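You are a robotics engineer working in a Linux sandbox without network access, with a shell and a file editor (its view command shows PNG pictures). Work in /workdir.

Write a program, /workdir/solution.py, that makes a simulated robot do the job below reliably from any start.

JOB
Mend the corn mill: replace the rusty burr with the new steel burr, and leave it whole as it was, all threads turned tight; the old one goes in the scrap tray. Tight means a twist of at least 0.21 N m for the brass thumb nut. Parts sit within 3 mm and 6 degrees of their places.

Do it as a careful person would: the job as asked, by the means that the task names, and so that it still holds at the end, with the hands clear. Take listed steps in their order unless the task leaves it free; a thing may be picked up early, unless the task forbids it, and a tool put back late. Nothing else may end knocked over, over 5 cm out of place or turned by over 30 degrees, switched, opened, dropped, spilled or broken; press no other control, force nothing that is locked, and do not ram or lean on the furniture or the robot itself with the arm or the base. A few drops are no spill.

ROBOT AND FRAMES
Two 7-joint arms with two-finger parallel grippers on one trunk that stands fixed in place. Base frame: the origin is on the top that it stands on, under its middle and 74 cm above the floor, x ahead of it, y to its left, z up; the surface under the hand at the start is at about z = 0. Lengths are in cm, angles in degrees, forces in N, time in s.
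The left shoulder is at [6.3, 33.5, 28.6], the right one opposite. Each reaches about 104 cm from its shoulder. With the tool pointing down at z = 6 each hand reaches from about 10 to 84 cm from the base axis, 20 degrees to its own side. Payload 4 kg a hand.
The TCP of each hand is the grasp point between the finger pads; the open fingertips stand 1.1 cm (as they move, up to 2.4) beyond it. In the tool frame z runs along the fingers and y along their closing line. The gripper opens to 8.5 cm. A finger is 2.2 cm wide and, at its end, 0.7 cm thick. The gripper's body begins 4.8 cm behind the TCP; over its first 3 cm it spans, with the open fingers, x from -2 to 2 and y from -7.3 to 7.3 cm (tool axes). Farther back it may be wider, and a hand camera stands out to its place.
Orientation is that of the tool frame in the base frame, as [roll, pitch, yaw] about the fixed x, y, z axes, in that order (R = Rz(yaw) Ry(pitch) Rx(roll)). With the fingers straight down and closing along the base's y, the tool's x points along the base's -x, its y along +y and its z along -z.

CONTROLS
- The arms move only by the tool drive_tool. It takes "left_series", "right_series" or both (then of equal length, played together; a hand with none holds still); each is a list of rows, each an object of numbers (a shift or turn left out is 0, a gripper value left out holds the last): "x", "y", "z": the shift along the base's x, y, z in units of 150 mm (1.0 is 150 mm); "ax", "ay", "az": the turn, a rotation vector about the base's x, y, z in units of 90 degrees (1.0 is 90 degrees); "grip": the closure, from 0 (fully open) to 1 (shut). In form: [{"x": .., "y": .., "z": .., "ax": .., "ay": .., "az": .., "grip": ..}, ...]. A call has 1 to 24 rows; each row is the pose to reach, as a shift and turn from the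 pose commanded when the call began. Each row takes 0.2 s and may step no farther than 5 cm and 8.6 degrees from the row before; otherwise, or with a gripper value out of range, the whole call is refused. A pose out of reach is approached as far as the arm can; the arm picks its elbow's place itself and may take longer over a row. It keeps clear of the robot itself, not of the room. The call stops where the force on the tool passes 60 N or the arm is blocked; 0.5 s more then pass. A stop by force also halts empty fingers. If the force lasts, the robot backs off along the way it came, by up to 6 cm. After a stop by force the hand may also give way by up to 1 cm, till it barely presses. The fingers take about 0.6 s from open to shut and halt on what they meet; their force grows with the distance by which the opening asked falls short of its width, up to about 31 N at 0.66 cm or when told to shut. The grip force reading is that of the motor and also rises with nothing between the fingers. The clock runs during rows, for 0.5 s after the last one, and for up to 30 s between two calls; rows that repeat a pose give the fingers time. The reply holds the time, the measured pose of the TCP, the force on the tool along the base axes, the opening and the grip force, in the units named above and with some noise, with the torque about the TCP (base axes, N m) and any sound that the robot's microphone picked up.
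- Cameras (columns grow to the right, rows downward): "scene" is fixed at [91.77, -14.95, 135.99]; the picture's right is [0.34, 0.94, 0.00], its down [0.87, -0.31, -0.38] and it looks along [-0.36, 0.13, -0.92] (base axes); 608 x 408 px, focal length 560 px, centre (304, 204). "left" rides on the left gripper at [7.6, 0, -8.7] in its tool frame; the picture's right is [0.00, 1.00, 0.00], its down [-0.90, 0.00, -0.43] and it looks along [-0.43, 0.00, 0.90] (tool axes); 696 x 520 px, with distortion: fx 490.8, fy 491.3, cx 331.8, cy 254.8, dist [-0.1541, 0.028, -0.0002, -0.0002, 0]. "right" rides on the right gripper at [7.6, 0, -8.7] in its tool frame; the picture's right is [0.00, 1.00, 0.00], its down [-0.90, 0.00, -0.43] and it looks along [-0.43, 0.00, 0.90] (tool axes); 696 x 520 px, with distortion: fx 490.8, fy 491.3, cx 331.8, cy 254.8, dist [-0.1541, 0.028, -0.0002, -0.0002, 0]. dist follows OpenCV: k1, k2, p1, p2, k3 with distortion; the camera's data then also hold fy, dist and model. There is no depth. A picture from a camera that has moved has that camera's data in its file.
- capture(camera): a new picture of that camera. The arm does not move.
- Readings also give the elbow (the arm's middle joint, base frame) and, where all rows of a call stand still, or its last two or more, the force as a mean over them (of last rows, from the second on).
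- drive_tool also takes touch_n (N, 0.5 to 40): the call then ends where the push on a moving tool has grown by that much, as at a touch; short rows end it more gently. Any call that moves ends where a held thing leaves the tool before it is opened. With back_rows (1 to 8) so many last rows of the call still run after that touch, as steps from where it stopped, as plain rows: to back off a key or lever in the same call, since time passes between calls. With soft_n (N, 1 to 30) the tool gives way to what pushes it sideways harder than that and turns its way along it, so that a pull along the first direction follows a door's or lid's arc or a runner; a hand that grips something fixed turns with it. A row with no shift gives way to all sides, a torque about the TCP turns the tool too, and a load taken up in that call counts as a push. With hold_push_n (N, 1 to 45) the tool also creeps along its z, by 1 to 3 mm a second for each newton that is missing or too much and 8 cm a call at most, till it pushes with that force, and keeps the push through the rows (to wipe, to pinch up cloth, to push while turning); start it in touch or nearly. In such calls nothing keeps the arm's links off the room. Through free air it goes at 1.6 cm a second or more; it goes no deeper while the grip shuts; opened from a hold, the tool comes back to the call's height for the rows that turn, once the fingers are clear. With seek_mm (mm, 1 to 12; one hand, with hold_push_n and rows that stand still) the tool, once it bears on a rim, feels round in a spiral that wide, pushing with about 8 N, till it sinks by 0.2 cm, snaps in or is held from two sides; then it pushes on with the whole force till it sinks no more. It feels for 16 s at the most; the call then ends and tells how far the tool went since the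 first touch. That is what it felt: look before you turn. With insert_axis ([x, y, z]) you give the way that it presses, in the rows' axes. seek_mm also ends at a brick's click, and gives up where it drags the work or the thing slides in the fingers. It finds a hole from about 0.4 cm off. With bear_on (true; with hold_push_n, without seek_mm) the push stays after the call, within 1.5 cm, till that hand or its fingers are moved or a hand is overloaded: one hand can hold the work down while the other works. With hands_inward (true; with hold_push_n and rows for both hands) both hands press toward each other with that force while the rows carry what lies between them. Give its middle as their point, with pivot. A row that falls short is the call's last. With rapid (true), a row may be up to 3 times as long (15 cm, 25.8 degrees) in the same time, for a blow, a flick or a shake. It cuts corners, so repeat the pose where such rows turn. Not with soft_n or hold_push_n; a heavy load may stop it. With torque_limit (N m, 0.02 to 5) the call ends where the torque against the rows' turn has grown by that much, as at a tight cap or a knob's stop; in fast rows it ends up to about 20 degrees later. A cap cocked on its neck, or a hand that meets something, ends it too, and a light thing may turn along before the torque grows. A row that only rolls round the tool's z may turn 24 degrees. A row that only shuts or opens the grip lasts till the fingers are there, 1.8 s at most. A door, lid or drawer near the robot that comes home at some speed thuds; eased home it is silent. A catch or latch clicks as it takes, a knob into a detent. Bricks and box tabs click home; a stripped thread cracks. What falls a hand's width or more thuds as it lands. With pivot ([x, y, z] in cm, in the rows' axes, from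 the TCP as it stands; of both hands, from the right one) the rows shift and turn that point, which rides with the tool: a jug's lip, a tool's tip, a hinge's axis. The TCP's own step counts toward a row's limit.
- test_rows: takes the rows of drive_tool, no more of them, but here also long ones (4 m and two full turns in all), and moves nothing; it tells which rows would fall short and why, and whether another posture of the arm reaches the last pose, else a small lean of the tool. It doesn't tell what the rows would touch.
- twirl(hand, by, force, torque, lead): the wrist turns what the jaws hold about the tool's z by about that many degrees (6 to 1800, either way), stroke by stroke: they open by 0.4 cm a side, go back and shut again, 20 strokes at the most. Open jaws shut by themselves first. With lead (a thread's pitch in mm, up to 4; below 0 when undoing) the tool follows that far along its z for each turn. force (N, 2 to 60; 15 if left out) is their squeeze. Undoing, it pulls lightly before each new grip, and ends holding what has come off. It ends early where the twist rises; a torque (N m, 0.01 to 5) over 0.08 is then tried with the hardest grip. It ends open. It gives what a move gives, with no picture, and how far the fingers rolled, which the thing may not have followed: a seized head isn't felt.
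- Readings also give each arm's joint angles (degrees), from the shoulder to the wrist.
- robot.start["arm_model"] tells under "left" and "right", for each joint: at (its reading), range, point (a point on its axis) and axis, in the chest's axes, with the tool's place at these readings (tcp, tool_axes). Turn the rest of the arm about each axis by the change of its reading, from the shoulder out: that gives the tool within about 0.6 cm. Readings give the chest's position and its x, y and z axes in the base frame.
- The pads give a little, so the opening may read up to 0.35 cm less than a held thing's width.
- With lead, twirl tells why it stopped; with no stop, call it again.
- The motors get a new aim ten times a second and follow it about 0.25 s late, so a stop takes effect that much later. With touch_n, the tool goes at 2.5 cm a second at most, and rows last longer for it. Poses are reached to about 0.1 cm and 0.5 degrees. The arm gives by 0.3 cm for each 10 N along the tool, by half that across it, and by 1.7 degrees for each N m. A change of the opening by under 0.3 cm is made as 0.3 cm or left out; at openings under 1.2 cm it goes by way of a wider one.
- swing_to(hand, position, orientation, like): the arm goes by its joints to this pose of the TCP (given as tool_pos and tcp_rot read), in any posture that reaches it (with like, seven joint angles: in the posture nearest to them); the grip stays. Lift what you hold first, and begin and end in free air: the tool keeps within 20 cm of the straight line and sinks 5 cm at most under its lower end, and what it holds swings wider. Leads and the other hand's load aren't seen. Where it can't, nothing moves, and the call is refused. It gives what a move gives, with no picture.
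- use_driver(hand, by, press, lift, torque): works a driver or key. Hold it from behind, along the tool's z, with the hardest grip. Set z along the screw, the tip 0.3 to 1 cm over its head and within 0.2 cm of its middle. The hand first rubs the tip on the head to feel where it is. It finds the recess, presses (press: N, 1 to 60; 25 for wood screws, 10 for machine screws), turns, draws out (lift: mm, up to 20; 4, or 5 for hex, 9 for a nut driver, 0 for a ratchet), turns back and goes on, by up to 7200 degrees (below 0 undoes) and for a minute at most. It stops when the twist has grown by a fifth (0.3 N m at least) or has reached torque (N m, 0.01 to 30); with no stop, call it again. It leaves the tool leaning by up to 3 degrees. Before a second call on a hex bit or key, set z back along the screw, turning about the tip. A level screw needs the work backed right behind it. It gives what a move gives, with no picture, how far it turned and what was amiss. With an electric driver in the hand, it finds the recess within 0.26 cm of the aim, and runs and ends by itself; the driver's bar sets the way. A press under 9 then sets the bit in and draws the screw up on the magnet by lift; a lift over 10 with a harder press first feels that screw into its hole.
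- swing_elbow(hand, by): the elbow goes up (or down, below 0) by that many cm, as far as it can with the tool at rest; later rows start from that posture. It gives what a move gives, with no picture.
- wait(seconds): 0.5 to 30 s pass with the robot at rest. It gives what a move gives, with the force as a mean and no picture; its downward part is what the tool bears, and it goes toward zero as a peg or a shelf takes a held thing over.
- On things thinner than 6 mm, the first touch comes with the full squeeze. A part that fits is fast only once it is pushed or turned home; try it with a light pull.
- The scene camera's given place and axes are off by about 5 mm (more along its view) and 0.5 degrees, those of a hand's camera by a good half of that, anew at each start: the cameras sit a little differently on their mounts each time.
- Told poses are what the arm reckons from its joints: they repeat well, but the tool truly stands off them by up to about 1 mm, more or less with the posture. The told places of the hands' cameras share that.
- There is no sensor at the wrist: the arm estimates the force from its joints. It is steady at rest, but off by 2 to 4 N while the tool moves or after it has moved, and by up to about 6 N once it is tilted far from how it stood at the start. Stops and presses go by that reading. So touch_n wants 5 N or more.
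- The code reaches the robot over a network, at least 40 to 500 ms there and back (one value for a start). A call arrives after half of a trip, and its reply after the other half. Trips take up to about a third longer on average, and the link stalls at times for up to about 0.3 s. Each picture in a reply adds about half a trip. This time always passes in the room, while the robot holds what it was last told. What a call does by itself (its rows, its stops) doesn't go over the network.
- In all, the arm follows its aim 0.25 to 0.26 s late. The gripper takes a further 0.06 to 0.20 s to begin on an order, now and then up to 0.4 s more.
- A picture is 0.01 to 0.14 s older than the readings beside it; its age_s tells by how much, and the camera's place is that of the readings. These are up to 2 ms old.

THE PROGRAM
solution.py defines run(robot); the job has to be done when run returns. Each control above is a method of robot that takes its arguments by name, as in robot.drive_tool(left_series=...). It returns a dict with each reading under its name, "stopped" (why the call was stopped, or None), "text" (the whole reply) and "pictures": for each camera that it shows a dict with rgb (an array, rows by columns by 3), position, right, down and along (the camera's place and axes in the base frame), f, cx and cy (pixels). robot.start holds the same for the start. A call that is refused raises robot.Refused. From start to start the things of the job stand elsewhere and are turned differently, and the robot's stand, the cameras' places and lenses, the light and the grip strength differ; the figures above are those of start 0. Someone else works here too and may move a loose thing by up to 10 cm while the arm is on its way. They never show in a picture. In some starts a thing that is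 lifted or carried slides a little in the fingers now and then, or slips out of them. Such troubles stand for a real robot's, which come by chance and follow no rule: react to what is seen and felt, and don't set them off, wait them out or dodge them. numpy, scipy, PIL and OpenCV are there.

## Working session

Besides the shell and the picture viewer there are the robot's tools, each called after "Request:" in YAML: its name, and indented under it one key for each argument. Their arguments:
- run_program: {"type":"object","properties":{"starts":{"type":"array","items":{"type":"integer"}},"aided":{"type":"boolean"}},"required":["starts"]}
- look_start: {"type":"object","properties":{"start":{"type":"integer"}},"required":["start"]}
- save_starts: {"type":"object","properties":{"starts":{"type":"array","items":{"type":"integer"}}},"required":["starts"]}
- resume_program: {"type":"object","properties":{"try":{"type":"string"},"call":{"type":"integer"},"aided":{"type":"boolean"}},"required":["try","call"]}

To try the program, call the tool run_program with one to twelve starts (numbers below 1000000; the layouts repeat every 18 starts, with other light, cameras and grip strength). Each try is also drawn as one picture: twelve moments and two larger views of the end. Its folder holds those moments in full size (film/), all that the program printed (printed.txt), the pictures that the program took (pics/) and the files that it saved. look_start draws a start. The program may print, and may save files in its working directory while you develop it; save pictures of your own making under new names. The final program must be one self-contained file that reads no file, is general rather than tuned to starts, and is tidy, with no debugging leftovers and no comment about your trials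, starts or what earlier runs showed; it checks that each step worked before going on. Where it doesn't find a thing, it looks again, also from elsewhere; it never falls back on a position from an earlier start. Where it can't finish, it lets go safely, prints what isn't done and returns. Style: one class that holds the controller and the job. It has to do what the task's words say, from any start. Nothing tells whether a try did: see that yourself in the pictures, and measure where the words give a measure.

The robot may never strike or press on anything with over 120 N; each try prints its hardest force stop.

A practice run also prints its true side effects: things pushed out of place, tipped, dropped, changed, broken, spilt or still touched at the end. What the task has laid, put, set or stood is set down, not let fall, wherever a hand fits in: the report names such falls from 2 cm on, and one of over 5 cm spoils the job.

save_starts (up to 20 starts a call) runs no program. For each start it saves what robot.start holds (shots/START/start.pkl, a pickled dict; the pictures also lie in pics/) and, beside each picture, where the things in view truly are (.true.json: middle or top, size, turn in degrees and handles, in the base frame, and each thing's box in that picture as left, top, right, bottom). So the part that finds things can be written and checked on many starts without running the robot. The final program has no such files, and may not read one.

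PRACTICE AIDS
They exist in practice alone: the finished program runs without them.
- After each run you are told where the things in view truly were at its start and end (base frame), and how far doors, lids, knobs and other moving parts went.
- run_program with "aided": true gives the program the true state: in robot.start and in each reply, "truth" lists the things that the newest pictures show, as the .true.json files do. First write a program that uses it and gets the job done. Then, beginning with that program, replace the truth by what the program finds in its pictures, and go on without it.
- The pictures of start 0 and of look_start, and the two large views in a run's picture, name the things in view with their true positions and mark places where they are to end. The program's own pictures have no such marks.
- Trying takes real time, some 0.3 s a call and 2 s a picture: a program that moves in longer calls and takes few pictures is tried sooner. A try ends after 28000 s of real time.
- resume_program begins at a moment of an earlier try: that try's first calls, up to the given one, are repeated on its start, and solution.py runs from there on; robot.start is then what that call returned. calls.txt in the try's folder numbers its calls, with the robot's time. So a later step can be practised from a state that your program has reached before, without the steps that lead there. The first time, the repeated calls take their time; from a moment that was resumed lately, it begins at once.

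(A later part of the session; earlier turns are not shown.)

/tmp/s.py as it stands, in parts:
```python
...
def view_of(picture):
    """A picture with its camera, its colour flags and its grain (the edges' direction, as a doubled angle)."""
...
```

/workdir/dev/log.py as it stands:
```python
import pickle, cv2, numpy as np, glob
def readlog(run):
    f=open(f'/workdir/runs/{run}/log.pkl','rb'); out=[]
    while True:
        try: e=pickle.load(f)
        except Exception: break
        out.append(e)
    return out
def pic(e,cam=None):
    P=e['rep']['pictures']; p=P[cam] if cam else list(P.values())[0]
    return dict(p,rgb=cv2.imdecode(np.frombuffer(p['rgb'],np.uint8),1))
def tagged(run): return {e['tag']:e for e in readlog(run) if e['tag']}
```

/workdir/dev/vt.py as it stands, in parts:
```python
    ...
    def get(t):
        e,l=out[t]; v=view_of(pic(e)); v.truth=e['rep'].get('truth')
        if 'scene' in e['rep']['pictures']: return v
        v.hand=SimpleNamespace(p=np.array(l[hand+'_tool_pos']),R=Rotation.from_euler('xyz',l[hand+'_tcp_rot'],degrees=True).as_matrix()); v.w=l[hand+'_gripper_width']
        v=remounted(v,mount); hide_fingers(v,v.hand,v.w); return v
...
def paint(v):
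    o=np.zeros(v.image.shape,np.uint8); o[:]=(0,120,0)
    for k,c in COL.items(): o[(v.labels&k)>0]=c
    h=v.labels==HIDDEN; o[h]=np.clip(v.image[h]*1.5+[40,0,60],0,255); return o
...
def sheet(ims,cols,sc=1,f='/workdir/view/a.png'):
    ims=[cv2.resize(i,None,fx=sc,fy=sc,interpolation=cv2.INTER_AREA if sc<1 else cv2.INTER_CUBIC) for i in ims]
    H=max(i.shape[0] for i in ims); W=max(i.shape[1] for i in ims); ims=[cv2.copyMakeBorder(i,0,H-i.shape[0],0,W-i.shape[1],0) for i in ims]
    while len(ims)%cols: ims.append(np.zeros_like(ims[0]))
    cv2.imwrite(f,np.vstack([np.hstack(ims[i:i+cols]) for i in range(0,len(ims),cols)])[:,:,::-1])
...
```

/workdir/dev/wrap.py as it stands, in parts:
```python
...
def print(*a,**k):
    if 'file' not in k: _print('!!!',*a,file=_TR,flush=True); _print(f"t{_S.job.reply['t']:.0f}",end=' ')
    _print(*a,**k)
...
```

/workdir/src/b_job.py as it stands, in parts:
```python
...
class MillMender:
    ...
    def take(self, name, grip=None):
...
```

```bash
cd /workdir && grep -n -B14 -A3 '!!!' runs/010_start12/trace.txt | cut -c1-230 | head -120
```

```text
113-90 PIC lay_aside.set_down.let_go.confirm:hopper
114-      fit hopper [35.96 -9.90 0.00] yaw 0.1 tilt 0.0 e0.84 c1.00 ERR -0.04 -0.00 0.05 yaw 0.1 true tilt 0
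115-91 t189 scrap.take.reach_for.travel.move:rusty_burr  [43.07 -27.51 16.28 | 90 33.1 0.2] F1 3 0 Mz0.07 w7.59 J-63 63 -88 112 38 56 55 e48  
116-92 PIC scrap.take.reach_for.confirm:rusty_burr
117-      fit rusty burr [42.99 -26.99 6.19] yaw 0.0 tilt 0.0 e0.85 c0.56 ERR -0.01 0.01 -0.01 yaw 0.0 true tilt 0
118-93 t191 scrap.take.reach_for.move:rusty_burr  [43.05 -27.41 11.73 | 90 33.0 0.2] F1 1 1 Mz0.15 w6.6 J-62 66 -82 115 43 51 55 e46  
119-94 PIC scrap.take.reach_for.confirm:rusty_burr
120-      fit rusty burr [43.01 -26.96 6.19] yaw 0.0 tilt 0.3 e0.78 c0.45 ERR 0.01 0.04 -0.01 yaw 0.0 true tilt 0
121-95 t192 scrap.take.reach_for.move:rusty_burr  [43.09 -27.40 11.26 | 90 33.0 0.2] F1 1 2 Mz0.18 w6.6 J-61 67 -81 115 44 50 55 e46  
122-96 t194 scrap.take.reach_for.move:rusty_burr  [43.04 -27.36 9.22 | 90 33.0 0.3] F0 -0 0 Mz-0.03 w6.6 J-61 68 -79 116 47 48 54 e45  
123-97 t196 scrap.take.pinch.jaws:rusty_burr  [43.04 -27.39 9.24 | 90 33.0 0.3] F0 -1 0 Mz-0.09 w5.51 J-61 68 -79 116 47 49 54 e45  
124-98 PIC scrap.take.gauge:rusty_burr
125-      fit rusty burr [43.05 -26.97 6.18] yaw -0.1 tilt 0.0 e0.64 c0.38 NO ERR 0.05 0.03 -0.02 yaw -0.1 true tilt 0
126-      fit rusty burr [43.05 -26.97 6.18] yaw -0.1 tilt 0.0 e0.63 c0.38 NO ERR 0.05 0.03 -0.02 yaw -0.1 true tilt 0
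127:!!! Trouble: the rusty burr does not sit right in the fingers
128-99 t198 recover.jaws  [43.04 -27.39 9.23 | 90 33.0 0.3] F0 -0 1 Mz-0.07 w6.44 J-61 69 -79 116 47 48 54 e45  
129-100 t199 recover.move  [43.09 -27.40 16.27 | 90 32.9 -0.1] F2 -1 0 Mz0.01 w6.47 J-63 63 -87 112 38 56 55 e48  
130-101 t200 scrap.take.reach_for.travel.move:rusty_burr  [43.10 -27.38 16.21 | 90 33.0 0.1] F1 -1 0 Mz0.08 w7.56 J-63 63 -87 112 38 56 55 e48  
131-102 PIC scrap.take.reach_for.confirm:rusty_burr
132-      fit rusty burr [43.02 -26.95 6.17] yaw -0.1 tilt 0.6 e0.86 c0.66 ERR 0.02 0.05 -0.03 yaw -0.1 true tilt 0
133-103 t202 scrap.take.reach_for.move:rusty_burr  [43.04 -27.43 11.73 | 90 33.0 0.1] F3 -0 0 Mz0.24 w6.57 J-62 67 -82 115 44 51 54 e46  
134-104 PIC scrap.take.reach_for.confirm:rusty_burr
135-      fit rusty burr [43.03 -26.95 6.17] yaw -0.1 tilt 0.5 e0.77 c0.41 ERR 0.03 0.05 -0.03 yaw -0.1 true tilt 0
136-105 t204 scrap.take.reach_for.move:rusty_burr  [43.07 -27.46 11.26 | 90 33.0 0.1] F3 -0 1 Mz0.4 w6.57 J-62 67 -82 115 44 51 54 e46  
137-106 t205 scrap.take.reach_for.move:rusty_burr  [43.10 -27.40 9.21 | 90 33.1 0.1] F2 -1 1 Mz0.15 w6.57 J-61 68 -79 116 47 48 54 e45  
138-107 t207 scrap.take.pinch.jaws:rusty_burr  [43.05 -27.40 9.21 | 90 33.0 0.1] F3 -0 1 Mz0.17 w5.51 J-61 68 -79 116 47 48 54 e45  
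139-108 PIC scrap.take.gauge:rusty_burr
140-      fit rusty burr [43.05 -26.94 6.18] yaw -0.1 tilt 0.0 e0.65 c0.38 NO ERR 0.05 0.06 -0.02 yaw -0.1 true tilt 0
141-      fit rusty burr [43.05 -26.94 6.18] yaw -0.1 tilt 0.0 e0.65 c0.38 NO ERR 0.05 0.06 -0.02 yaw -0.1 true tilt 0
142:!!! Trouble: the rusty burr does not sit right in the fingers
143-109 t209 recover.jaws  [43.05 -27.40 9.21 | 90 33.0 0.2] F2 -1 1 Mz0.19 w6.44 J-61 68 -79 116 47 48 54 e45  
144-110 t210 recover.move  [43.04 -27.38 16.30 | 90 32.9 0.1] F1 -0 -1 Mz0.22 w6.47 J-63 63 -87 112 38 56 55 e48  
145-111 t212 scrap.take.reach_for.travel.move:rusty_burr  [43.02 -27.38 16.24 | 90 33.0 0.2] F1 -0 -1 Mz0.27 w7.56 J-63 63 -87 112 38 56 55 e48  
146-112 PIC scrap.take.reach_for.confirm:rusty_burr
147-      fit rusty burr [43.03 -26.97 6.18] yaw -0.1 tilt 0.6 e0.87 c0.64 ERR 0.03 0.03 -0.02 yaw -0.1 true tilt 0
148-113 t214 scrap.take.reach_for.move:rusty_burr  [43.07 -27.43 11.71 | 90 33.0 0.2] F1 -0 0 Mz0.04 w6.57 J-62 67 -82 115 44 51 54 e46  
149-114 PIC scrap.take.reach_for.confirm:rusty_burr
150-      fit rusty burr [43.03 -26.96 6.18] yaw -0.1 tilt 0.4 e0.76 c0.45 ERR 0.03 0.04 -0.02 yaw -0.1 true tilt 0
151-115 t215 scrap.take.reach_for.move:rusty_burr  [43.14 -27.45 11.22 | 90 33.0 0.2] F1 -1 1 Mz0.01 w6.57 J-61 67 -82 115 44 51 54 e46  
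152-116 t217 scrap.take.reach_for.move:rusty_burr  [43.04 -27.36 9.26 | 90 33.1 0.2] F1 -0 2 Mz0.3 w6.57 J-61 68 -79 116 46 48 54 e45  
153-117 t218 scrap.take.pinch.jaws:rusty_burr  [43.04 -27.39 9.28 | 90 33.0 0.2] F1 -1 2 Mz0.31 w5.51 J-61 68 -79 116 46 48 54 e45  
154-118 PIC scrap.take.gauge:rusty_burr
155-      fit rusty burr [43.04 -26.95 6.16] yaw -0.2 tilt 0.0 e0.65 c0.33 NO ERR 0.04 0.05 -0.04 yaw -0.2 true tilt 0
156-      fit rusty burr [43.04 -26.95 6.16] yaw -0.2 tilt 0.0 e0.65 c0.33 NO ERR 0.04 0.05 -0.04 yaw -0.2 true tilt 0
157:!!! Trouble: the rusty burr does not sit right in the fingers
158-119 t220 recover.jaws  [43.05 -27.39 9.28 | 90 33.0 0.1] F1 -0 2 Mz0.3 w6.44 J-61 68 -79 116 46 48 54 e45  
159-120 t222 recover.move  [43.07 -27.40 16.31 | 90 32.9 0.0] F2 -1 1 Mz0.14 w6.47 J-63 63 -88 112 39 56 54 e48  
160-121 t223 scrap.take.reach_for.travel.move:rusty_burr  [43.08 -27.37 16.27 | 90 33.0 0.1] F2 -1 1 Mz0.15 w7.56 J-63 63 -88 112 39 56 54 e48  
161-122 PIC scrap.take.reach_for.confirm:rusty_burr
162-      fit rusty burr [43.04 -26.96 6.20] yaw -0.1 tilt 0.7 e0.84 c0.56 ERR 0.04 0.04 -0.00 yaw -0.1 true tilt 0
163-123 t225 scrap.take.reach_for.move:rusty_burr  [43.04 -27.43 11.72 | 90 33.0 0.1] F0 -1 2 Mz0.13 w6.57 J-62 66 -82 115 44 51 54 e46  
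164-124 PIC scrap.take.reach_for.confirm:rusty_burr
165-      fit rusty burr [43.03 -26.97 6.17] yaw -0.1 tilt 0.4 e0.77 c0.48 ERR 0.03 0.03 -0.03 yaw -0.1 true tilt 0
166-125 t226 scrap.take.reach_for.move:rusty_burr  [43.09 -27.40 11.25 | 90 33.0 0.1] F0 -1 2 Mz0.12 w6.57 J-61 67 -81 115 44 50 54 e46  
167-126 t228 scrap.take.reach_for.move:rusty_burr  [43.05 -27.39 9.23 | 90 33.0 0.2] F0 -0 2 Mz0.14 w6.57 J-61 68 -79 116 46 48 54 e45  
168-127 t230 scrap.take.pinch.jaws:rusty_burr  [43.06 -27.42 9.24 | 90 33.0 0.1] F0 -0 2 Mz0.19 w5.51 J-61 68 -79 116 46 48 54 e45  
169-128 PIC scrap.take.gauge:rusty_burr
170-      fit rusty burr [43.06 -26.96 6.18] yaw -0.1 tilt 0.0 e0.65 c0.38 NO ERR 0.06 0.04 -0.02 yaw -0.1 true tilt 0
171-      fit rusty burr [43.06 -26.96 6.18] yaw -0.1 tilt 0.0 e0.65 c0.38 NO ERR 0.06 0.04 -0.02 yaw -0.1 true tilt 0
172:!!! Trouble: the rusty burr does not sit right in the fingers
173-129 t232 recover.jaws  [43.07 -27.42 9.24 | 90 33.0 0.1] F0 -0 2 Mz0.18 w6.44 J-61 68 -79 116 46 48 54 e45  
174-130 t233 recover.move  [43.06 -27.45 16.23 | 90 32.9 0.1] F2 0 -0 Mz0.27 w6.44 J-63 63 -88 112 39 56 55 e48  
175-131 t234 scrap.take.reach_for.travel.move:rusty_burr  [43.05 -27.41 16.26 | 90 33.0 0.1] F3 1 -0 Mz0.33 w7.56 J-63 63 -88 112 39 56 55 e48  
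176-132 PIC scrap.take.reach_for.confirm:rusty_burr
177-      fit rusty burr [43.02 -26.96 6.16] yaw -0.1 tilt 0.4 e0.86 c0.61 ERR 0.02 0.04 -0.04 yaw -0.1 true tilt 0
178-133 t236 scrap.take.reach_for.move:rusty_burr  [43.09 -27.38 11.76 | 90 33.0 0.1] F1 0 0 Mz0.2 w6.57 J-62 66 -82 115 43 51 55 e46  
179-134 PIC scrap.take.reach_for.confirm:rusty_burr
180-      fit rusty burr [43.04 -26.95 6.17] yaw -0.2 tilt 0.5 e0.76 c0.48 ERR 0.04 0.05 -0.03 yaw -0.2 true tilt 0
181-135 t238 scrap.take.reach_for.move:rusty_burr  [43.14 -27.39 11.18 | 90 33.0 0.1] F-0 0 0 Mz0.18 w6.57 J-61 67 -81 115 44 50 55 e46  
182-136 t239 scrap.take.reach_for.move:rusty_burr  [43.09 -27.42 9.21 | 90 33.0 0.1] F-0 1 1 Mz0.01 w6.57 J-61 68 -78 116 46 48 55 e45  
183-137 t241 scrap.take.pinch.jaws:rusty_burr  [43.04 -27.43 9.23 | 90 33.0 0.2] F-0 1 0 Mz-0.03 w5.51 J-61 68 -78 116 46 48 54 e45  
184-138 PIC scrap.take.gauge:rusty_burr
185-      fit rusty burr [43.06 -26.96 6.15] yaw -0.4 tilt 0.0 e0.66 c0.38 NO ERR 0.06 0.04 -0.05 yaw -0.4 true tilt 0
186-      fit rusty burr [43.06 -26.96 6.15] yaw -0.4 tilt 0.0 e0.66 c0.38 NO ERR 0.06 0.04 -0.05 yaw -0.4 true tilt 0
187:!!! Trouble: the rusty burr does not sit right in the fingers
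188-139 t243 recover.jaws  [43.04 -27.43 9.23 | 90 33.0 0.2] F-0 1 0 Mz-0.01 w6.44 J-61 68 -78 116 46 48 54 e45  
189-140 t244 recover.move  [43.03 -27.43 16.26 | 90 32.9 0.1] F1 -0 0 Mz0.21 w6.47 J-63 63 -87 112 38 56 54 e48  
190-141 t245 scrap.take.reach_for.travel.move:rusty_burr  [43.03 -27.40 16.21 | 90 33.0 0.2] F1 -0 0 Mz0.23 w7.56 J-63 63 -87 112 38 56 55 e48  
--
363-275 t462 tighten_nut.reach_for_nut.reach_for.move:nut  [42.97 -26.99 18.51 | 70 -0.4 -0.1] F1 1 3 Mz0.05 w4.32 J45 22 48 112 -19 55 81 e68  
364-276 t493 tighten_nut twirl [43.03 -27.01 18.35 | -69 -0.0 -0.1] F1 1 -0 Mz0.13 w4.52 J57 29 68 112 -31 60 -44 e65 the twist at the wrist rose to the torque asked for ['fingers rolled: 354.0', 'strokes: 4']
365-277 t505 tighten_nut twirl [43.02 -26.99 18.33 | -71 -0.0 0.0] F1 2 2 Mz0.06 w4.52 J57 29 68 112 -31 60 -46 e65 the twist at the wrist rose to the torque asked for ['fingers rolled: 1.0', 'strokes: 2']
366-278 t506 tighten_nut.move  [42.97 -26.94 25.33 | -71 -0.0 0.1] F1 2 0 Mz0.28 w4.52 J63 23 74 105 -23 70 -53 e67  
367-279 PIC tighten_nut.confirm:nut
368-      fit nut [42.99 -27.02 15.69] yaw 0.0 tilt 0.2 e0.68 c1.00 ERR -0.01 -0.02 0.09 yaw 0.0 true tilt 0
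369-280 t509 inspect.where.look_down_on.travel.move:tray  [63.27 -27.04 27.20 | -29 19.8 0.1] F2 2 1 Mz0.07 w4.52 J46 35 57 82 -23 60 -18 e63  
370-281 PIC inspect.where.look_down_on:tray
371-      fit tray [72.15 -31.85 0.00] yaw -20.9 tilt 0.0 e0.92 c1.00 ERR 0.05 0.05 0.00 yaw 0.1 true tilt 0.0
372-282 PIC inspect.confirm:rusty_burr
373-      fit rusty burr [72.18 -31.79 0.40] yaw -20.1 tilt 0.0 e0.97 c1.00 ERR -0.02 0.01 0.00 yaw -0.1 true tilt 0
374-283 t512 inspect.look_down_on.travel.move  [40.51 -26.06 32.85 | -20 5.3 0.3] F1 3 1 Mz0.01 w4.52 J72 3 62 101 -0 73 -30 e71  
375-284 PIC inspect.look_down_on
376-      fit mill [43.02 -27.00 -0.03] yaw 0.1 tilt 0.0 e0.57 c0.76 ERR 0.02 -0.00 -0.03 yaw 0.1 true tilt 0.0
377:!!! The mill is mended.
378-285 t516 reach_for_nut.reach_for.travel.move:nut  [43.03 -26.97 25.46 | 70 -0.1 0.2] F-0 2 -0 Mz0.12 w5.31 J46 15 47 104 -12 67 74 e69  
379-286 PIC reach_for_nut.reach_for.confirm:nut
380-      fit nut [43.00 -26.99 15.57] yaw -0.0 tilt 0.2 e0.82 c1.00 ERR 0.00 0.01 -0.03 yaw 0.0 true tilt 0
381-287 t518 reach_for_nut.reach_for.move:nut  [42.97 -26.97 21.04 | 70 -0.0 0.2] F0 1 1 Mz-0.02 w4.32 J45 19 47 109 -16 59 78 e68  
382-288 PIC reach_for_nut.reach_for.confirm:nut
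383-      fit nut [43.00 -26.97 15.56] yaw -0.0 tilt 0.1 e0.85 c1.00 ERR 0.00 0.03 -0.04 yaw 0.0 true tilt 0
384-289 t519 reach_for_nut.reach_for.move:nut  [42.98 -26.95 20.46 | 70 -0.1 0.3] F0 1 1 Mz0.23 w4.32 J45 19 47 109 -16 58 79 e68  
385-290 t521 reach_for_nut.reach_for.move:nut  [42.93 -26.92 18.50 | 70 -0.1 0.2] F1 -0 3 Mz0.2 w4.32 J44 21 46 111 -18 55 80 e68  
386-291 PIC 
387:!!! before 65.0 16.5 -3.0  []
388-292 t531  twirl [42.99 -26.99 18.57 | -110 -0.1 0.1] F1 1 2 Mz0.01 w4.69 J49 23 53 112 -22 56 -96 e67  ['fingers rolled: 180.0', 'strokes: 2']
389-293 PIC 
390:!!! 0.45 64.0 16.5 -3.0  ['fingers rolled: 180.0', 'strokes: 2']
391-294 t559  twirl [42.98 -26.98 18.58 | 165 0.1 -0.1] F-1 1 2 Mz0.09 w4.65 J63 44 90 112 -46 75 -152 e58 the twist at the wrist rose to the torque asked for ['fingers rolled: 77.0', 'strokes: 4']
392-295 PIC 
393:!!! 0.6 63.0 16.5 -3.0 the twist at the wrist rose to the torque asked for ['fingers rolled: 77.0', 'strokes: 4', 'stopped: the twist at the wrist rose to the torque asked for']
394-296 t585  twirl [43.00 -26.99 18.64 | 165 -0.3 0.0] F-0 2 0 Mz0.19 w4.52 J63 40 86 112 -43 71 -156 e60  ['fingers rolled: 180.0', 'strokes: 3']
395-297 PIC 
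396:!!! 0.8 62.0 16.5 -3.0  ['fingers rolled: 180.0', 'strokes: 3']
397-298 t611  twirl [43.04 -27.00 18.71 | 165 -0.6 0.0] F-0 1 1 Mz0.29 w4.52 J63 38 84 112 -41 68 -158 e62  ['fingers rolled: 180.0', 'strokes: 3']
398-299 PIC 
399:!!! 1.1 62.0 16.5 -3.0  ['fingers rolled: 180.0', 'strokes: 3']
400-300 t612 move  [42.97 -27.06 25.71 | 165 -0.5 -0.1] F0 0 -1 Mz0.1 w4.52 J68 34 91 104 -35 78 -163 e63  
401:!!! cpu 29
```

```bash
cd /workdir && for n in nut crank hopper 'rusty burr' 'steel burr' tray mill leaflet; do echo "== $n"; grep -h "fit $n " runs/010_*/trace.txt | grep -v NO | sed -E 's/.* e([0-9.]+) c([0-9.]+).*/\1 \2/' | python -c "
import sys,numpy as np
a=np.loadtxt(sys.stdin,ndmin=2); print(len(a),'edges',np.percentile(a[:,0],[0,1,5,50]).round(2),'col',np.percentile(a[:,1],[0,1,5,50]).round(2))"; done; grep -H " NO" runs/010_*/trace.txt | cut -c1-170
cat > dev/q4.py <<'E'
from vt import *
ims=[]
for run,ns in (('010_start12',(92,98)),('010_start10',None),('010_start3',None)):
    L=readlog(run); last=None
    for e in L:
        r=e['rep']
        if 't' in r: last=r
        if r.get('pictures') and e['tag'] in('scrap.take.gauge:rusty_burr',) :
            v=view_of(pic(e)); ims+= [v.image.astype(np.uint8),paint(v)]; break
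sheet(ims,2,0.9)
E
cd dev && python q4.py
```

```text
== nut
204 edges [0.43 0.6  0.62 0.82] col [0.76 0.82 0.89 1.  ]
== crank
151 edges [0.39 0.44 0.56 0.73] col [0.67 0.68 0.8  1.  ]
== hopper
139 edges [0.55 0.58 0.65 0.74] col [0.67 0.7  0.78 0.94]
== rusty burr
85 edges [0.54 0.62 0.65 0.84] col [0.41 0.41 0.43 0.7 ]
== steel burr
102 edges [0.67 0.69 0.71 0.91] col [0.69 0.69 0.75 1.  ]
== tray
47 edges [0.73 0.76 0.8  0.89] col [0.82 0.83 0.86 0.97]
== mill
47 edges [0.43 0.46 0.5  0.59] col [0.65 0.66 0.68 0.72]
== leaflet
24 edges [0.53 0.55 0.63 0.8 ] col [0.41 0.44 0.56 0.8 ]
runs/010_start12/trace.txt:      fit rusty burr [43.05 -26.97 6.18] yaw -0.1 tilt 0.0 e0.64 c0.38 NO ERR 0.05 0.03 -0.02 yaw -0.1 true tilt 0
runs/010_start12/trace.txt:      fit rusty burr [43.05 -26.97 6.18] yaw -0.1 tilt 0.0 e0.63 c0.38 NO ERR 0.05 0.03 -0.02 yaw -0.1 true tilt 0
runs/010_start12/trace.txt:      fit rusty burr [43.05 -26.94 6.18] yaw -0.1 tilt 0.0 e0.65 c0.38 NO ERR 0.05 0.06 -0.02 yaw -0.1 true tilt 0
runs/010_start12/trace.txt:      fit rusty burr [43.05 -26.94 6.18] yaw -0.1 tilt 0.0 e0.65 c0.38 NO ERR 0.05 0.06 -0.02 yaw -0.1 true tilt 0
runs/010_start12/trace.txt:      fit rusty burr [43.04 -26.95 6.16] yaw -0.2 tilt 0.0 e0.65 c0.33 NO ERR 0.04 0.05 -0.04 yaw -0.2 true tilt 0
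runs/010_start12/trace.txt:      fit rusty burr [43.04 -26.95 6.16] yaw -0.2 tilt 0.0 e0.65 c0.33 NO ERR 0.04 0.05 -0.04 yaw -0.2 true tilt 0
runs/010_start12/trace.txt:      fit rusty burr [43.06 -26.96 6.18] yaw -0.1 tilt 0.0 e0.65 c0.38 NO ERR 0.06 0.04 -0.02 yaw -0.1 true tilt 0
runs/010_start12/trace.txt:      fit rusty burr [43.06 -26.96 6.18] yaw -0.1 tilt 0.0 e0.65 c0.38 NO ERR 0.06 0.04 -0.02 yaw -0.1 true tilt 0
runs/010_start12/trace.txt:      fit rusty burr [43.06 -26.96 6.15] yaw -0.4 tilt 0.0 e0.66 c0.38 NO ERR 0.06 0.04 -0.05 yaw -0.4 true tilt 0
runs/010_start12/trace.txt:      fit rusty burr [43.06 -26.96 6.15] yaw -0.4 tilt 0.0 e0.66 c0.38 NO ERR 0.06 0.04 -0.05 yaw -0.4 true tilt 0
runs/010_start16/trace.txt:      fit crank [17.23 -7.01 15.45] yaw 89.0 tilt 2.0 e0.35 c0.89 NO ERR 0.13 0.11 0.16 yaw -2.0 true tilt 11
```

View /workdir/view/a.png

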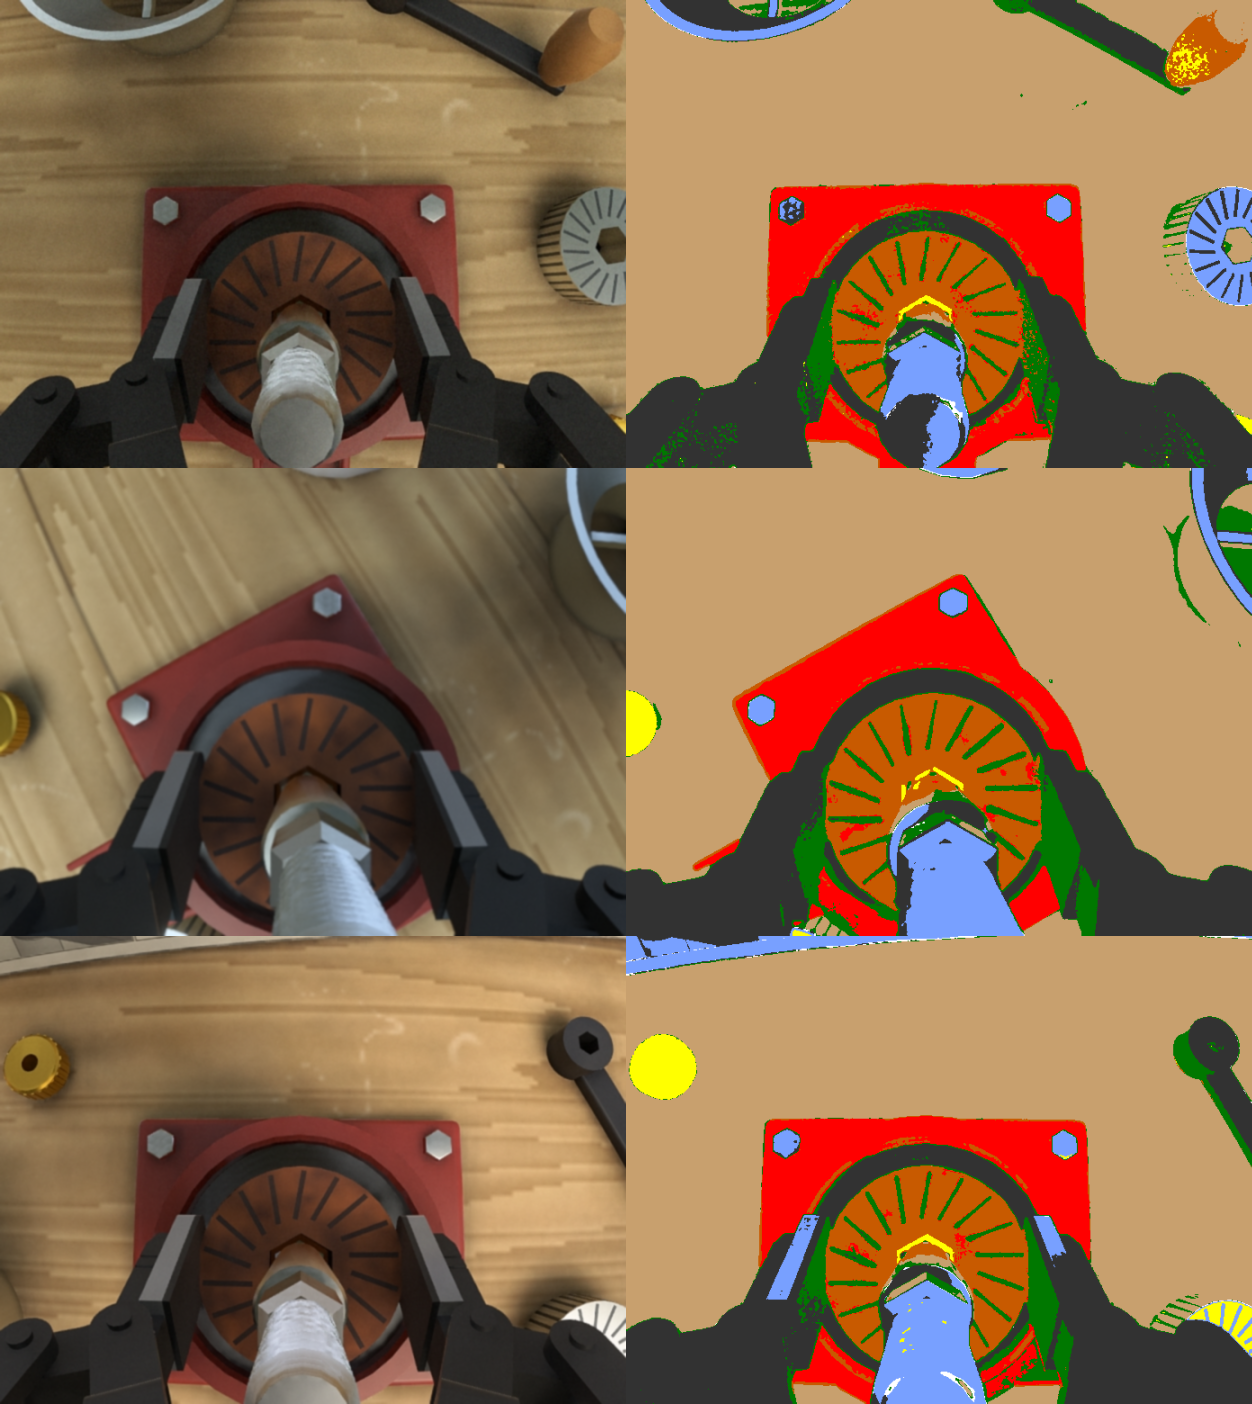

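```bash
cd /workdir && grep -n -B22 -A32 'does not go down' runs/010_start7/trace.txt | cut -c1-260
```

```text
180-142 PIC install.take.reach_for.confirm:hopper
181-      fit hopper [36.02 -10.01 0.00] yaw 0.4 tilt 0.0 e0.81 c0.96 ERR 0.02 -0.01 0.05 yaw -0.6 true tilt 0
182-143 t264 install.take.reach_for.move:hopper  [36.01 -10.09 10.30 | 68 -0.3 0.1] F-1 1 -1 Mz-0.09 w3.96 J27 28 -14 116 10 38 21 e66  
183-144 PIC install.take.reach_for.confirm:hopper
184-      fit hopper [36.02 -10.01 0.00] yaw 0.4 tilt 0.0 e0.74 c0.81 ERR 0.02 -0.01 0.05 yaw -0.6 true tilt 0
185-145 t265 install.take.reach_for.move:hopper  [36.03 -10.15 9.71 | 68 -0.3 0.1] F-0 1 0 Mz0.04 w3.96 J27 28 -13 116 10 37 21 e66  
186-146 t267 install.take.reach_for.move:hopper  [36.01 -10.07 7.74 | 68 -0.3 0.1] F-1 1 1 Mz0.1 w3.96 J28 31 -12 117 12 34 20 e65  
187-147 t268 install.take.pinch.jaws:hopper  [36.03 -10.09 7.76 | 68 -0.3 0.0] F-1 1 1 Mz0.08 w2.4 J28 31 -12 117 12 34 19 e65  
188-148 PIC install.take.gauge:hopper
189-      fit hopper [36.07 -10.05 -0.01] yaw 0.5 tilt 0.0 e0.69 c0.67 ERR 0.07 -0.05 0.04 yaw -0.5 true tilt 0
190-149 t270 install.take.lift.move:hopper  [36.06 -10.09 10.86 | 68 -0.3 0.1] F0 1 -4 Mz0.01 w2.4 J27 27 -14 115 10 39 21 e66  
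191-150 t272 install.carry.travel.move:hopper  [43.03 -27.24 26.69 | 68 -0.5 0.1] F-1 2 -3 Mz-0.12 w2.4 J0 12 -10 100 3 68 56 e70  
192-151 PIC install.gauge:hopper
193-      fit hopper [43.01 -27.16 18.92] yaw 0.1 tilt 0.2 e0.71 c1.00 ERR 0.01 0.04 -0.03 yaw 0.1 true tilt 0
194-152 t274 install.move:hopper  [43.01 -27.19 26.03 | 68 -0.5 0.0] F-1 1 -1 Mz0.02 w2.4 J0 13 -10 101 3 66 56 e70  
195-153 PIC install.gauge:hopper
196-      fit hopper [43.06 -27.15 18.30] yaw 0.1 tilt 0.2 e0.73 c1.00 ERR 0.06 -0.05 0.05 yaw 0.1 true tilt 0
197-154 t276 install.move:hopper  [42.90 -27.16 25.61 | 68 -0.5 0.0] F0 -0 -1 Mz0.02 w2.4 J1 13 -10 102 3 66 55 e70  
198-155 t281 install.ease_on.home.lower.move:hopper  [42.97 -27.13 14.49 | 68 -0.5 0.0] F-0 1 0 Mz-0.1 w2.4 J2 22 -10 113 6 45 53 e68 stopped in row 21 (right hand): the force on the tool changed by as much as was asked; the commanded pose now  
199-156 t282 install.ease_on.home.lower.move:hopper  [42.97 -27.12 14.49 | 68 -0.5 0.0] F0 1 1 Mz-0.08 w2.4 J2 22 -10 113 6 45 53 e68 stopped in row 2 (right hand): the force on the tool changed by as much as was asked; the commanded pose now l 
200-157 t300 install.ease_on.move:hopper  [43.06 -27.06 14.37 | 67 -1.5 0.4] F-8 6 5 Mz0.04 w2.4 J2 23 -10 112 7 46 51 e67  
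201-158 t301 install.ease_on.home.lower.move:hopper  [43.05 -27.07 14.36 | 67 -1.5 0.4] F-2 0 -0 Mz0.08 w2.4 J2 23 -10 112 7 46 51 e67 stopped in row 2 (right hand): the force on the tool changed by as much as was asked; the commanded pose now l 
202:!!! Trouble: the hopper does not go down the spindle
203-159 t303 recover.lift.move  [43.04 -27.05 26.67 | 67 -1.5 0.4] F-1 0 -3 Mz0.04 w2.4 J1 13 -11 100 4 69 54 e70  
204-160 t304 install.carry.travel.move:hopper  [43.03 -27.08 26.66 | 68 -0.5 0.0] F-2 2 -3 Mz0.05 w2.4 J0 12 -11 101 3 68 55 e70  
205-161 PIC install.gauge:hopper
206-      fit hopper [43.05 -27.02 18.51] yaw -0.5 tilt 0.2 e0.55 c1.00 ERR -0.05 -0.02 0.06 yaw -0.5 true tilt 1
207-162 t306 install.move:hopper  [43.04 -27.07 26.49 | 68 -0.5 0.0] F-1 1 -1 Mz0.05 w2.4 J0 12 -11 101 3 67 56 e70  
208-163 PIC install.gauge:hopper
209-      fit hopper [43.08 -27.04 18.29] yaw 0.3 tilt 0.2 e0.57 c1.00 ERR -0.02 -0.04 0.04 yaw -0.7 true tilt 1
210-164 t307 install.move:hopper  [42.94 -27.02 26.10 | 68 -0.5 0.0] F0 1 -1 Mz-0.06 w2.4 J0 13 -11 101 3 67 56 e70  
211-165 t313 install.ease_on.home.lower.move:hopper  [43.03 -27.08 14.39 | 68 -0.5 0.0] F-1 -0 -2 Mz-0.16 w2.4 J1 22 -10 113 6 45 53 e68 stopped in row 21 (right hand): the force on the tool changed by as much as was asked; the commanded pose now  
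212-166 PIC install.ease_on.home.gauge:hopper
213-      fit hopper [43.08 -27.06 6.21] yaw 0.5 tilt 0.2 e0.65 c0.88 ERR 0.08 -0.06 0.06 yaw -0.5 true tilt 0
214-167 t315 install.let_go.jaws:hopper  [43.02 -27.08 14.40 | 68 -0.5 0.0] F-1 -0 -0 Mz-0.18 w3.96 J1 22 -10 113 6 45 53 e68  
215-168 t316 install.let_go.move:hopper  [42.97 -27.12 21.46 | 68 -0.5 0.0] F-2 0 -1 Mz-0.17 w3.96 J0 16 -12 107 4 58 55 e69  
216-169 PIC install.let_go.confirm:hopper
217-      fit hopper [43.08 -27.02 6.18] yaw 0.5 tilt 0.1 e0.76 c1.00 ERR -0.02 -0.02 0.03 yaw -0.5 true tilt 0
218-170 t320 install.take.reach_for.travel.move:crank  [50.46 -13.33 9.48 | 149 0.2 0.1] F-2 0 0 Mz0.01 w4.23 J6 41 -28 94 24 50 106 e60  
219-171 PIC install.take.reach_for.confirm:crank
220-      fit crank [48.05 -11.93 0.00] yaw -30.5 tilt 0.0 e0.80 c1.00 ERR -0.00 0.02 0.00 yaw -0.5 true tilt 0
221-172 t322 install.take.reach_for.move:crank  [50.38 -13.37 5.04 | 149 -0.0 0.2] F-0 0 -1 Mz-0.22 w3.16 J8 45 -26 97 26 44 103 e58  
222-173 PIC install.take.reach_for.confirm:crank
223-      fit crank [48.02 -11.92 0.00] yaw -30.4 tilt 0.0 e0.84 c1.00 ERR -0.03 0.03 0.00 yaw -0.4 true tilt 0
224-174 t324 install.take.reach_for.move:crank  [50.40 -13.37 4.53 | 149 -0.0 0.2] F-0 0 0 Mz-0.21 w3.16 J8 46 -25 97 26 44 103 e58  
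225-175 t325 install.take.reach_for.move:crank  [50.36 -13.32 2.50 | 149 -0.0 0.2] F-0 1 1 Mz-0.11 w3.16 J9 48 -24 97 28 41 102 e57  
226-176 t326 install.take.pinch.jaws:crank  [50.38 -13.32 2.52 | 149 -0.0 0.1] F-0 0 1 Mz-0.08 w1.6 J9 48 -24 97 28 41 102 e57  
227-177 PIC install.take.gauge:crank
228-      fit crank [48.03 -11.93 0.06] yaw -30.6 tilt 0.0 e0.74 c1.00 ERR -0.03 0.02 0.06 yaw -0.6 true tilt 0
229-178 t328 install.take.lift.move:crank  [50.33 -13.34 5.49 | 149 0.1 0.2] F-1 0 -2 Mz0.06 w1.6 J8 45 -26 96 26 45 103 e59  
230-179 t331 install.carry.travel.move:crank  [45.79 -27.04 21.35 | 180 0.1 0.1] F-1 1 -2 Mz-0.17 w1.6 J-23 25 -44 101 19 62 152 e67  
231-180 PIC install.gauge:crank
232-      fit crank [43.02 -27.03 18.85] yaw -0.5 tilt 0.1 e0.83 c1.00 ERR -0.08 -0.03 0.05 yaw -0.5 true tilt 0
233-181 t333 install.move:crank  [45.77 -27.04 20.80 | 180 0.1 0.1] F-0 1 -0 Mz-0.04 w1.6 J-23 25 -43 102 19 61 152 e67  
234-182 PIC install.gauge:crank
```

```bash
cd /workdir && grep -n -B12 -A22 'slipped\|not where' runs/010_start16/trace.txt | cut -c1-240
```

```text
73-59 t154 lay_aside.take.reach_for.travel.move:crank  [17.15 -4.27 23.51 | -90 -0.0 -0.5] F-0 -0 -1 Mz-0.03 w4.31 J102 17 38 103 -12 64 30 e69  
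74-60 PIC lay_aside.take.reach_for.confirm:crank
75-      fit crank [17.20 -7.08 14.01] yaw 90.9 tilt 1.4 e0.62 c0.95 ERR 0.21 0.01 -0.06 yaw -0.1 true tilt 2
76-61 t156 lay_aside.take.reach_for.move:crank  [17.10 -4.28 18.97 | -89 -0.3 -0.1] F-0 -1 -2 Mz-0.04 w3.25 J100 21 36 108 -14 56 31 e68  
77-62 PIC lay_aside.take.reach_for.confirm:crank
78-      fit crank [17.18 -7.04 14.02] yaw 90.8 tilt 1.0 e0.65 c0.92 ERR 0.19 0.05 -0.05 yaw -0.2 true tilt 2
79-63 t158 lay_aside.take.reach_for.move:crank  [17.10 -4.32 18.50 | -89 -0.4 -0.1] F-0 -2 -1 Mz0.1 w3.25 J100 21 35 108 -15 55 32 e68  
80-64 t159 lay_aside.take.reach_for.move:crank  [17.14 -4.26 16.50 | -89 -0.3 -0.1] F-0 -1 -0 Mz0.14 w3.25 J100 23 36 110 -17 52 34 e67  
81-65 t161 lay_aside.take.pinch.jaws:crank  [17.11 -4.24 16.51 | -89 -0.2 -0.1] F-1 -1 -1 Mz0.09 w1.61 J100 23 36 110 -17 52 34 e67  
82-66 PIC lay_aside.take.gauge:crank
83-      fit crank [17.20 -6.98 13.99] yaw 89.7 tilt 0.0 e0.49 c1.00 ERR 0.20 0.01 0.01 yaw -0.3 true tilt 2
84-67 t163 lay_aside.take.lift.move:crank  [17.05 -4.25 21.36 | -89 -0.3 -0.1] F-1 0 -0 Mz-0.13 w0.0 J101 19 37 106 -13 60 30 e68 stopped in row 4 (left hand): the held thing left the tool; the commanded pose is now the measured one 
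85:!!! Trouble: the crank has slipped out of the fingers
86-68 t164 recover.jaws  [17.05 -4.25 21.38 | -89 -0.3 -0.1] F-1 0 -1 Mz-0.16 w0.99 J101 19 37 106 -13 60 30 e68  
87-69 t165 recover.move  [17.09 -4.31 28.36 | -89 -0.2 -0.1] F0 -1 -2 Mz-0.13 w0.99 J102 14 36 97 -9 72 26 e69  
88-70 t167 lay_aside.where.look_down_on.travel.move:crank  [14.65 2.58 36.69 | -75 20.5 -0.1] F-1 -0 -2 Mz-0.03 w0.99 J107 -17 23 112 10 64 -11 e69  
89-71 PIC lay_aside.where.look_down_on:crank
90-      fit crank [17.17 -7.01 15.24] yaw 90.7 tilt 2.4 e0.57 c0.75 ERR 0.08 0.11 -0.04 yaw -0.3 true tilt 11
91-72 t170 lay_aside.take.reach_for.travel.move:crank  [17.18 -4.30 24.69 | -89 0.1 0.0] F-0 -1 -2 Mz0.01 w4.19 J103 16 38 102 -11 65 28 e69  
92-73 PIC lay_aside.take.reach_for.confirm:crank
93-      fit crank [17.25 -7.06 15.24] yaw 90.3 tilt 4.3 e0.48 c1.00 ERR 0.16 0.07 -0.04 yaw -0.7 true tilt 11
94-74 t171 lay_aside.take.reach_for.move:crank  [17.23 -4.29 20.24 | -89 -0.0 -0.1] F-2 -1 -2 Mz0.11 w3.19 J100 20 36 107 -14 58 31 e68  
95-75 PIC lay_aside.take.reach_for.confirm:crank
96-      fit crank [17.23 -7.01 15.45] yaw 89.0 tilt 2.0 e0.35 c0.89 NO ERR 0.13 0.11 0.16 yaw -2.0 true tilt 11
97:!!! Trouble: the crank is not where it was
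98-76 t173 recover.jaws  [17.17 -4.23 20.27 | -90 -0.0 -0.1] F-1 -1 -2 Mz0.12 w4.19 J100 19 36 107 -14 58 31 e68  
99-77 t175 recover.move  [17.14 -4.31 27.24 | -90 0.1 0.0] F0 -1 -2 Mz0.01 w4.19 J103 15 38 99 -10 70 27 e69  
100-78 t176 lay_aside.where.look_down_on.travel.move:crank  [14.64 2.51 34.92 | -75 20.2 0.1] F-0 -1 -1 Mz-0.1 w4.19 J106 -16 23 114 10 61 -11 e69  
101-79 PIC lay_aside.where.look_down_on:crank
102-      fit crank [17.15 -7.02 15.22] yaw 90.5 tilt 2.3 e0.58 c0.75 ERR 0.05 0.11 -0.07 yaw -0.5 true tilt 11
103-80 t179 lay_aside.take.reach_for.travel.move:crank  [17.17 -4.27 24.70 | -90 0.1 0.1] F0 -1 -1 Mz0.08 w4.19 J104 16 40 102 -11 65 29 e69  
104-81 PIC lay_aside.take.reach_for.confirm:crank
105-      fit crank [17.25 -7.05 15.21] yaw 90.1 tilt 4.5 e0.48 c1.00 ERR 0.15 0.08 -0.08 yaw -0.9 true tilt 11
106-82 t181 lay_aside.take.reach_for.move:crank  [17.19 -4.31 20.18 | -90 -0.2 -0.1] F0 -1 -0 Mz0.14 w3.19 J101 20 37 107 -14 58 32 e68  
107-83 PIC lay_aside.take.reach_for.confirm:crank
108-      fit crank [17.23 -7.00 15.35] yaw 89.4 tilt 2.3 e0.39 c0.89 ERR 0.14 0.12 0.07 yaw -1.6 true tilt 11
109-84 t183 lay_aside.take.reach_for.move:crank  [17.20 -4.34 19.85 | -90 -0.1 -0.1] F1 -1 0 Mz0.08 w3.19 J101 20 37 107 -14 57 33 e68  
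110-85 t184 lay_aside.take.reach_for.move:crank  [17.21 -4.29 17.87 | -90 -0.1 -0.1] F0 -1 0 Mz0.2 w3.19 J100 22 36 109 -16 54 34 e68  
111-86 t185 lay_aside.take.pinch.jaws:crank  [17.19 -4.30 17.88 | -91 -0.1 -0.1] F-1 -1 0 Mz0.15 w1.61 J100 22 36 109 -16 54 34 e68  
112-87 PIC lay_aside.take.gauge:crank
113-      fit crank [17.21 -7.15 15.29] yaw 89.7 tilt 10.9 e0.60 c1.00 ERR 0.11 -0.02 0.01 yaw -0.3 true tilt 11
114-88 t187 lay_aside.take.lift.move:crank  [17.21 -4.22 21.54 | -90 -0.1 -0.1] F1 -1 -4 Mz-0.08 w1.61 J102 19 38 106 -13 60 32 e68  
115-89 t191 lay_aside.carry.travel.move:crank  [2.22 -14.97 6.54 | -31 -10.9 -0.3] F1 -0 -2 Mz0.11 w1.61 J108 46 32 93 -37 59 -29 e58  
116-90 PIC lay_aside.set_down.gauge:crank
117-      fit crank [4.19 -16.18 3.51] yaw 149.6 tilt 0.2 e0.81 c1.00 ERR 0.10 -0.01 -0.07 yaw -0.4 true tilt 1
118-91 t192 lay_aside.set_down.move:crank  [2.21 -14.93 6.05 | -31 -10.9 -0.3] F0 0 -1 Mz0.12 w1.61 J107 46 31 93 -37 58 -29 e57  
119-92 t195 lay_aside.set_down.lower.move:crank  [2.24 -14.92 3.07 | -31 -11.0 -0.3] F0 -1 -0 Mz0.09 w1.61 J104 49 26 94 -36 53 -29 e56 stopped in row 6 (left hand): the force on the tool changed by as much as was asked; the commanded pose 
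```

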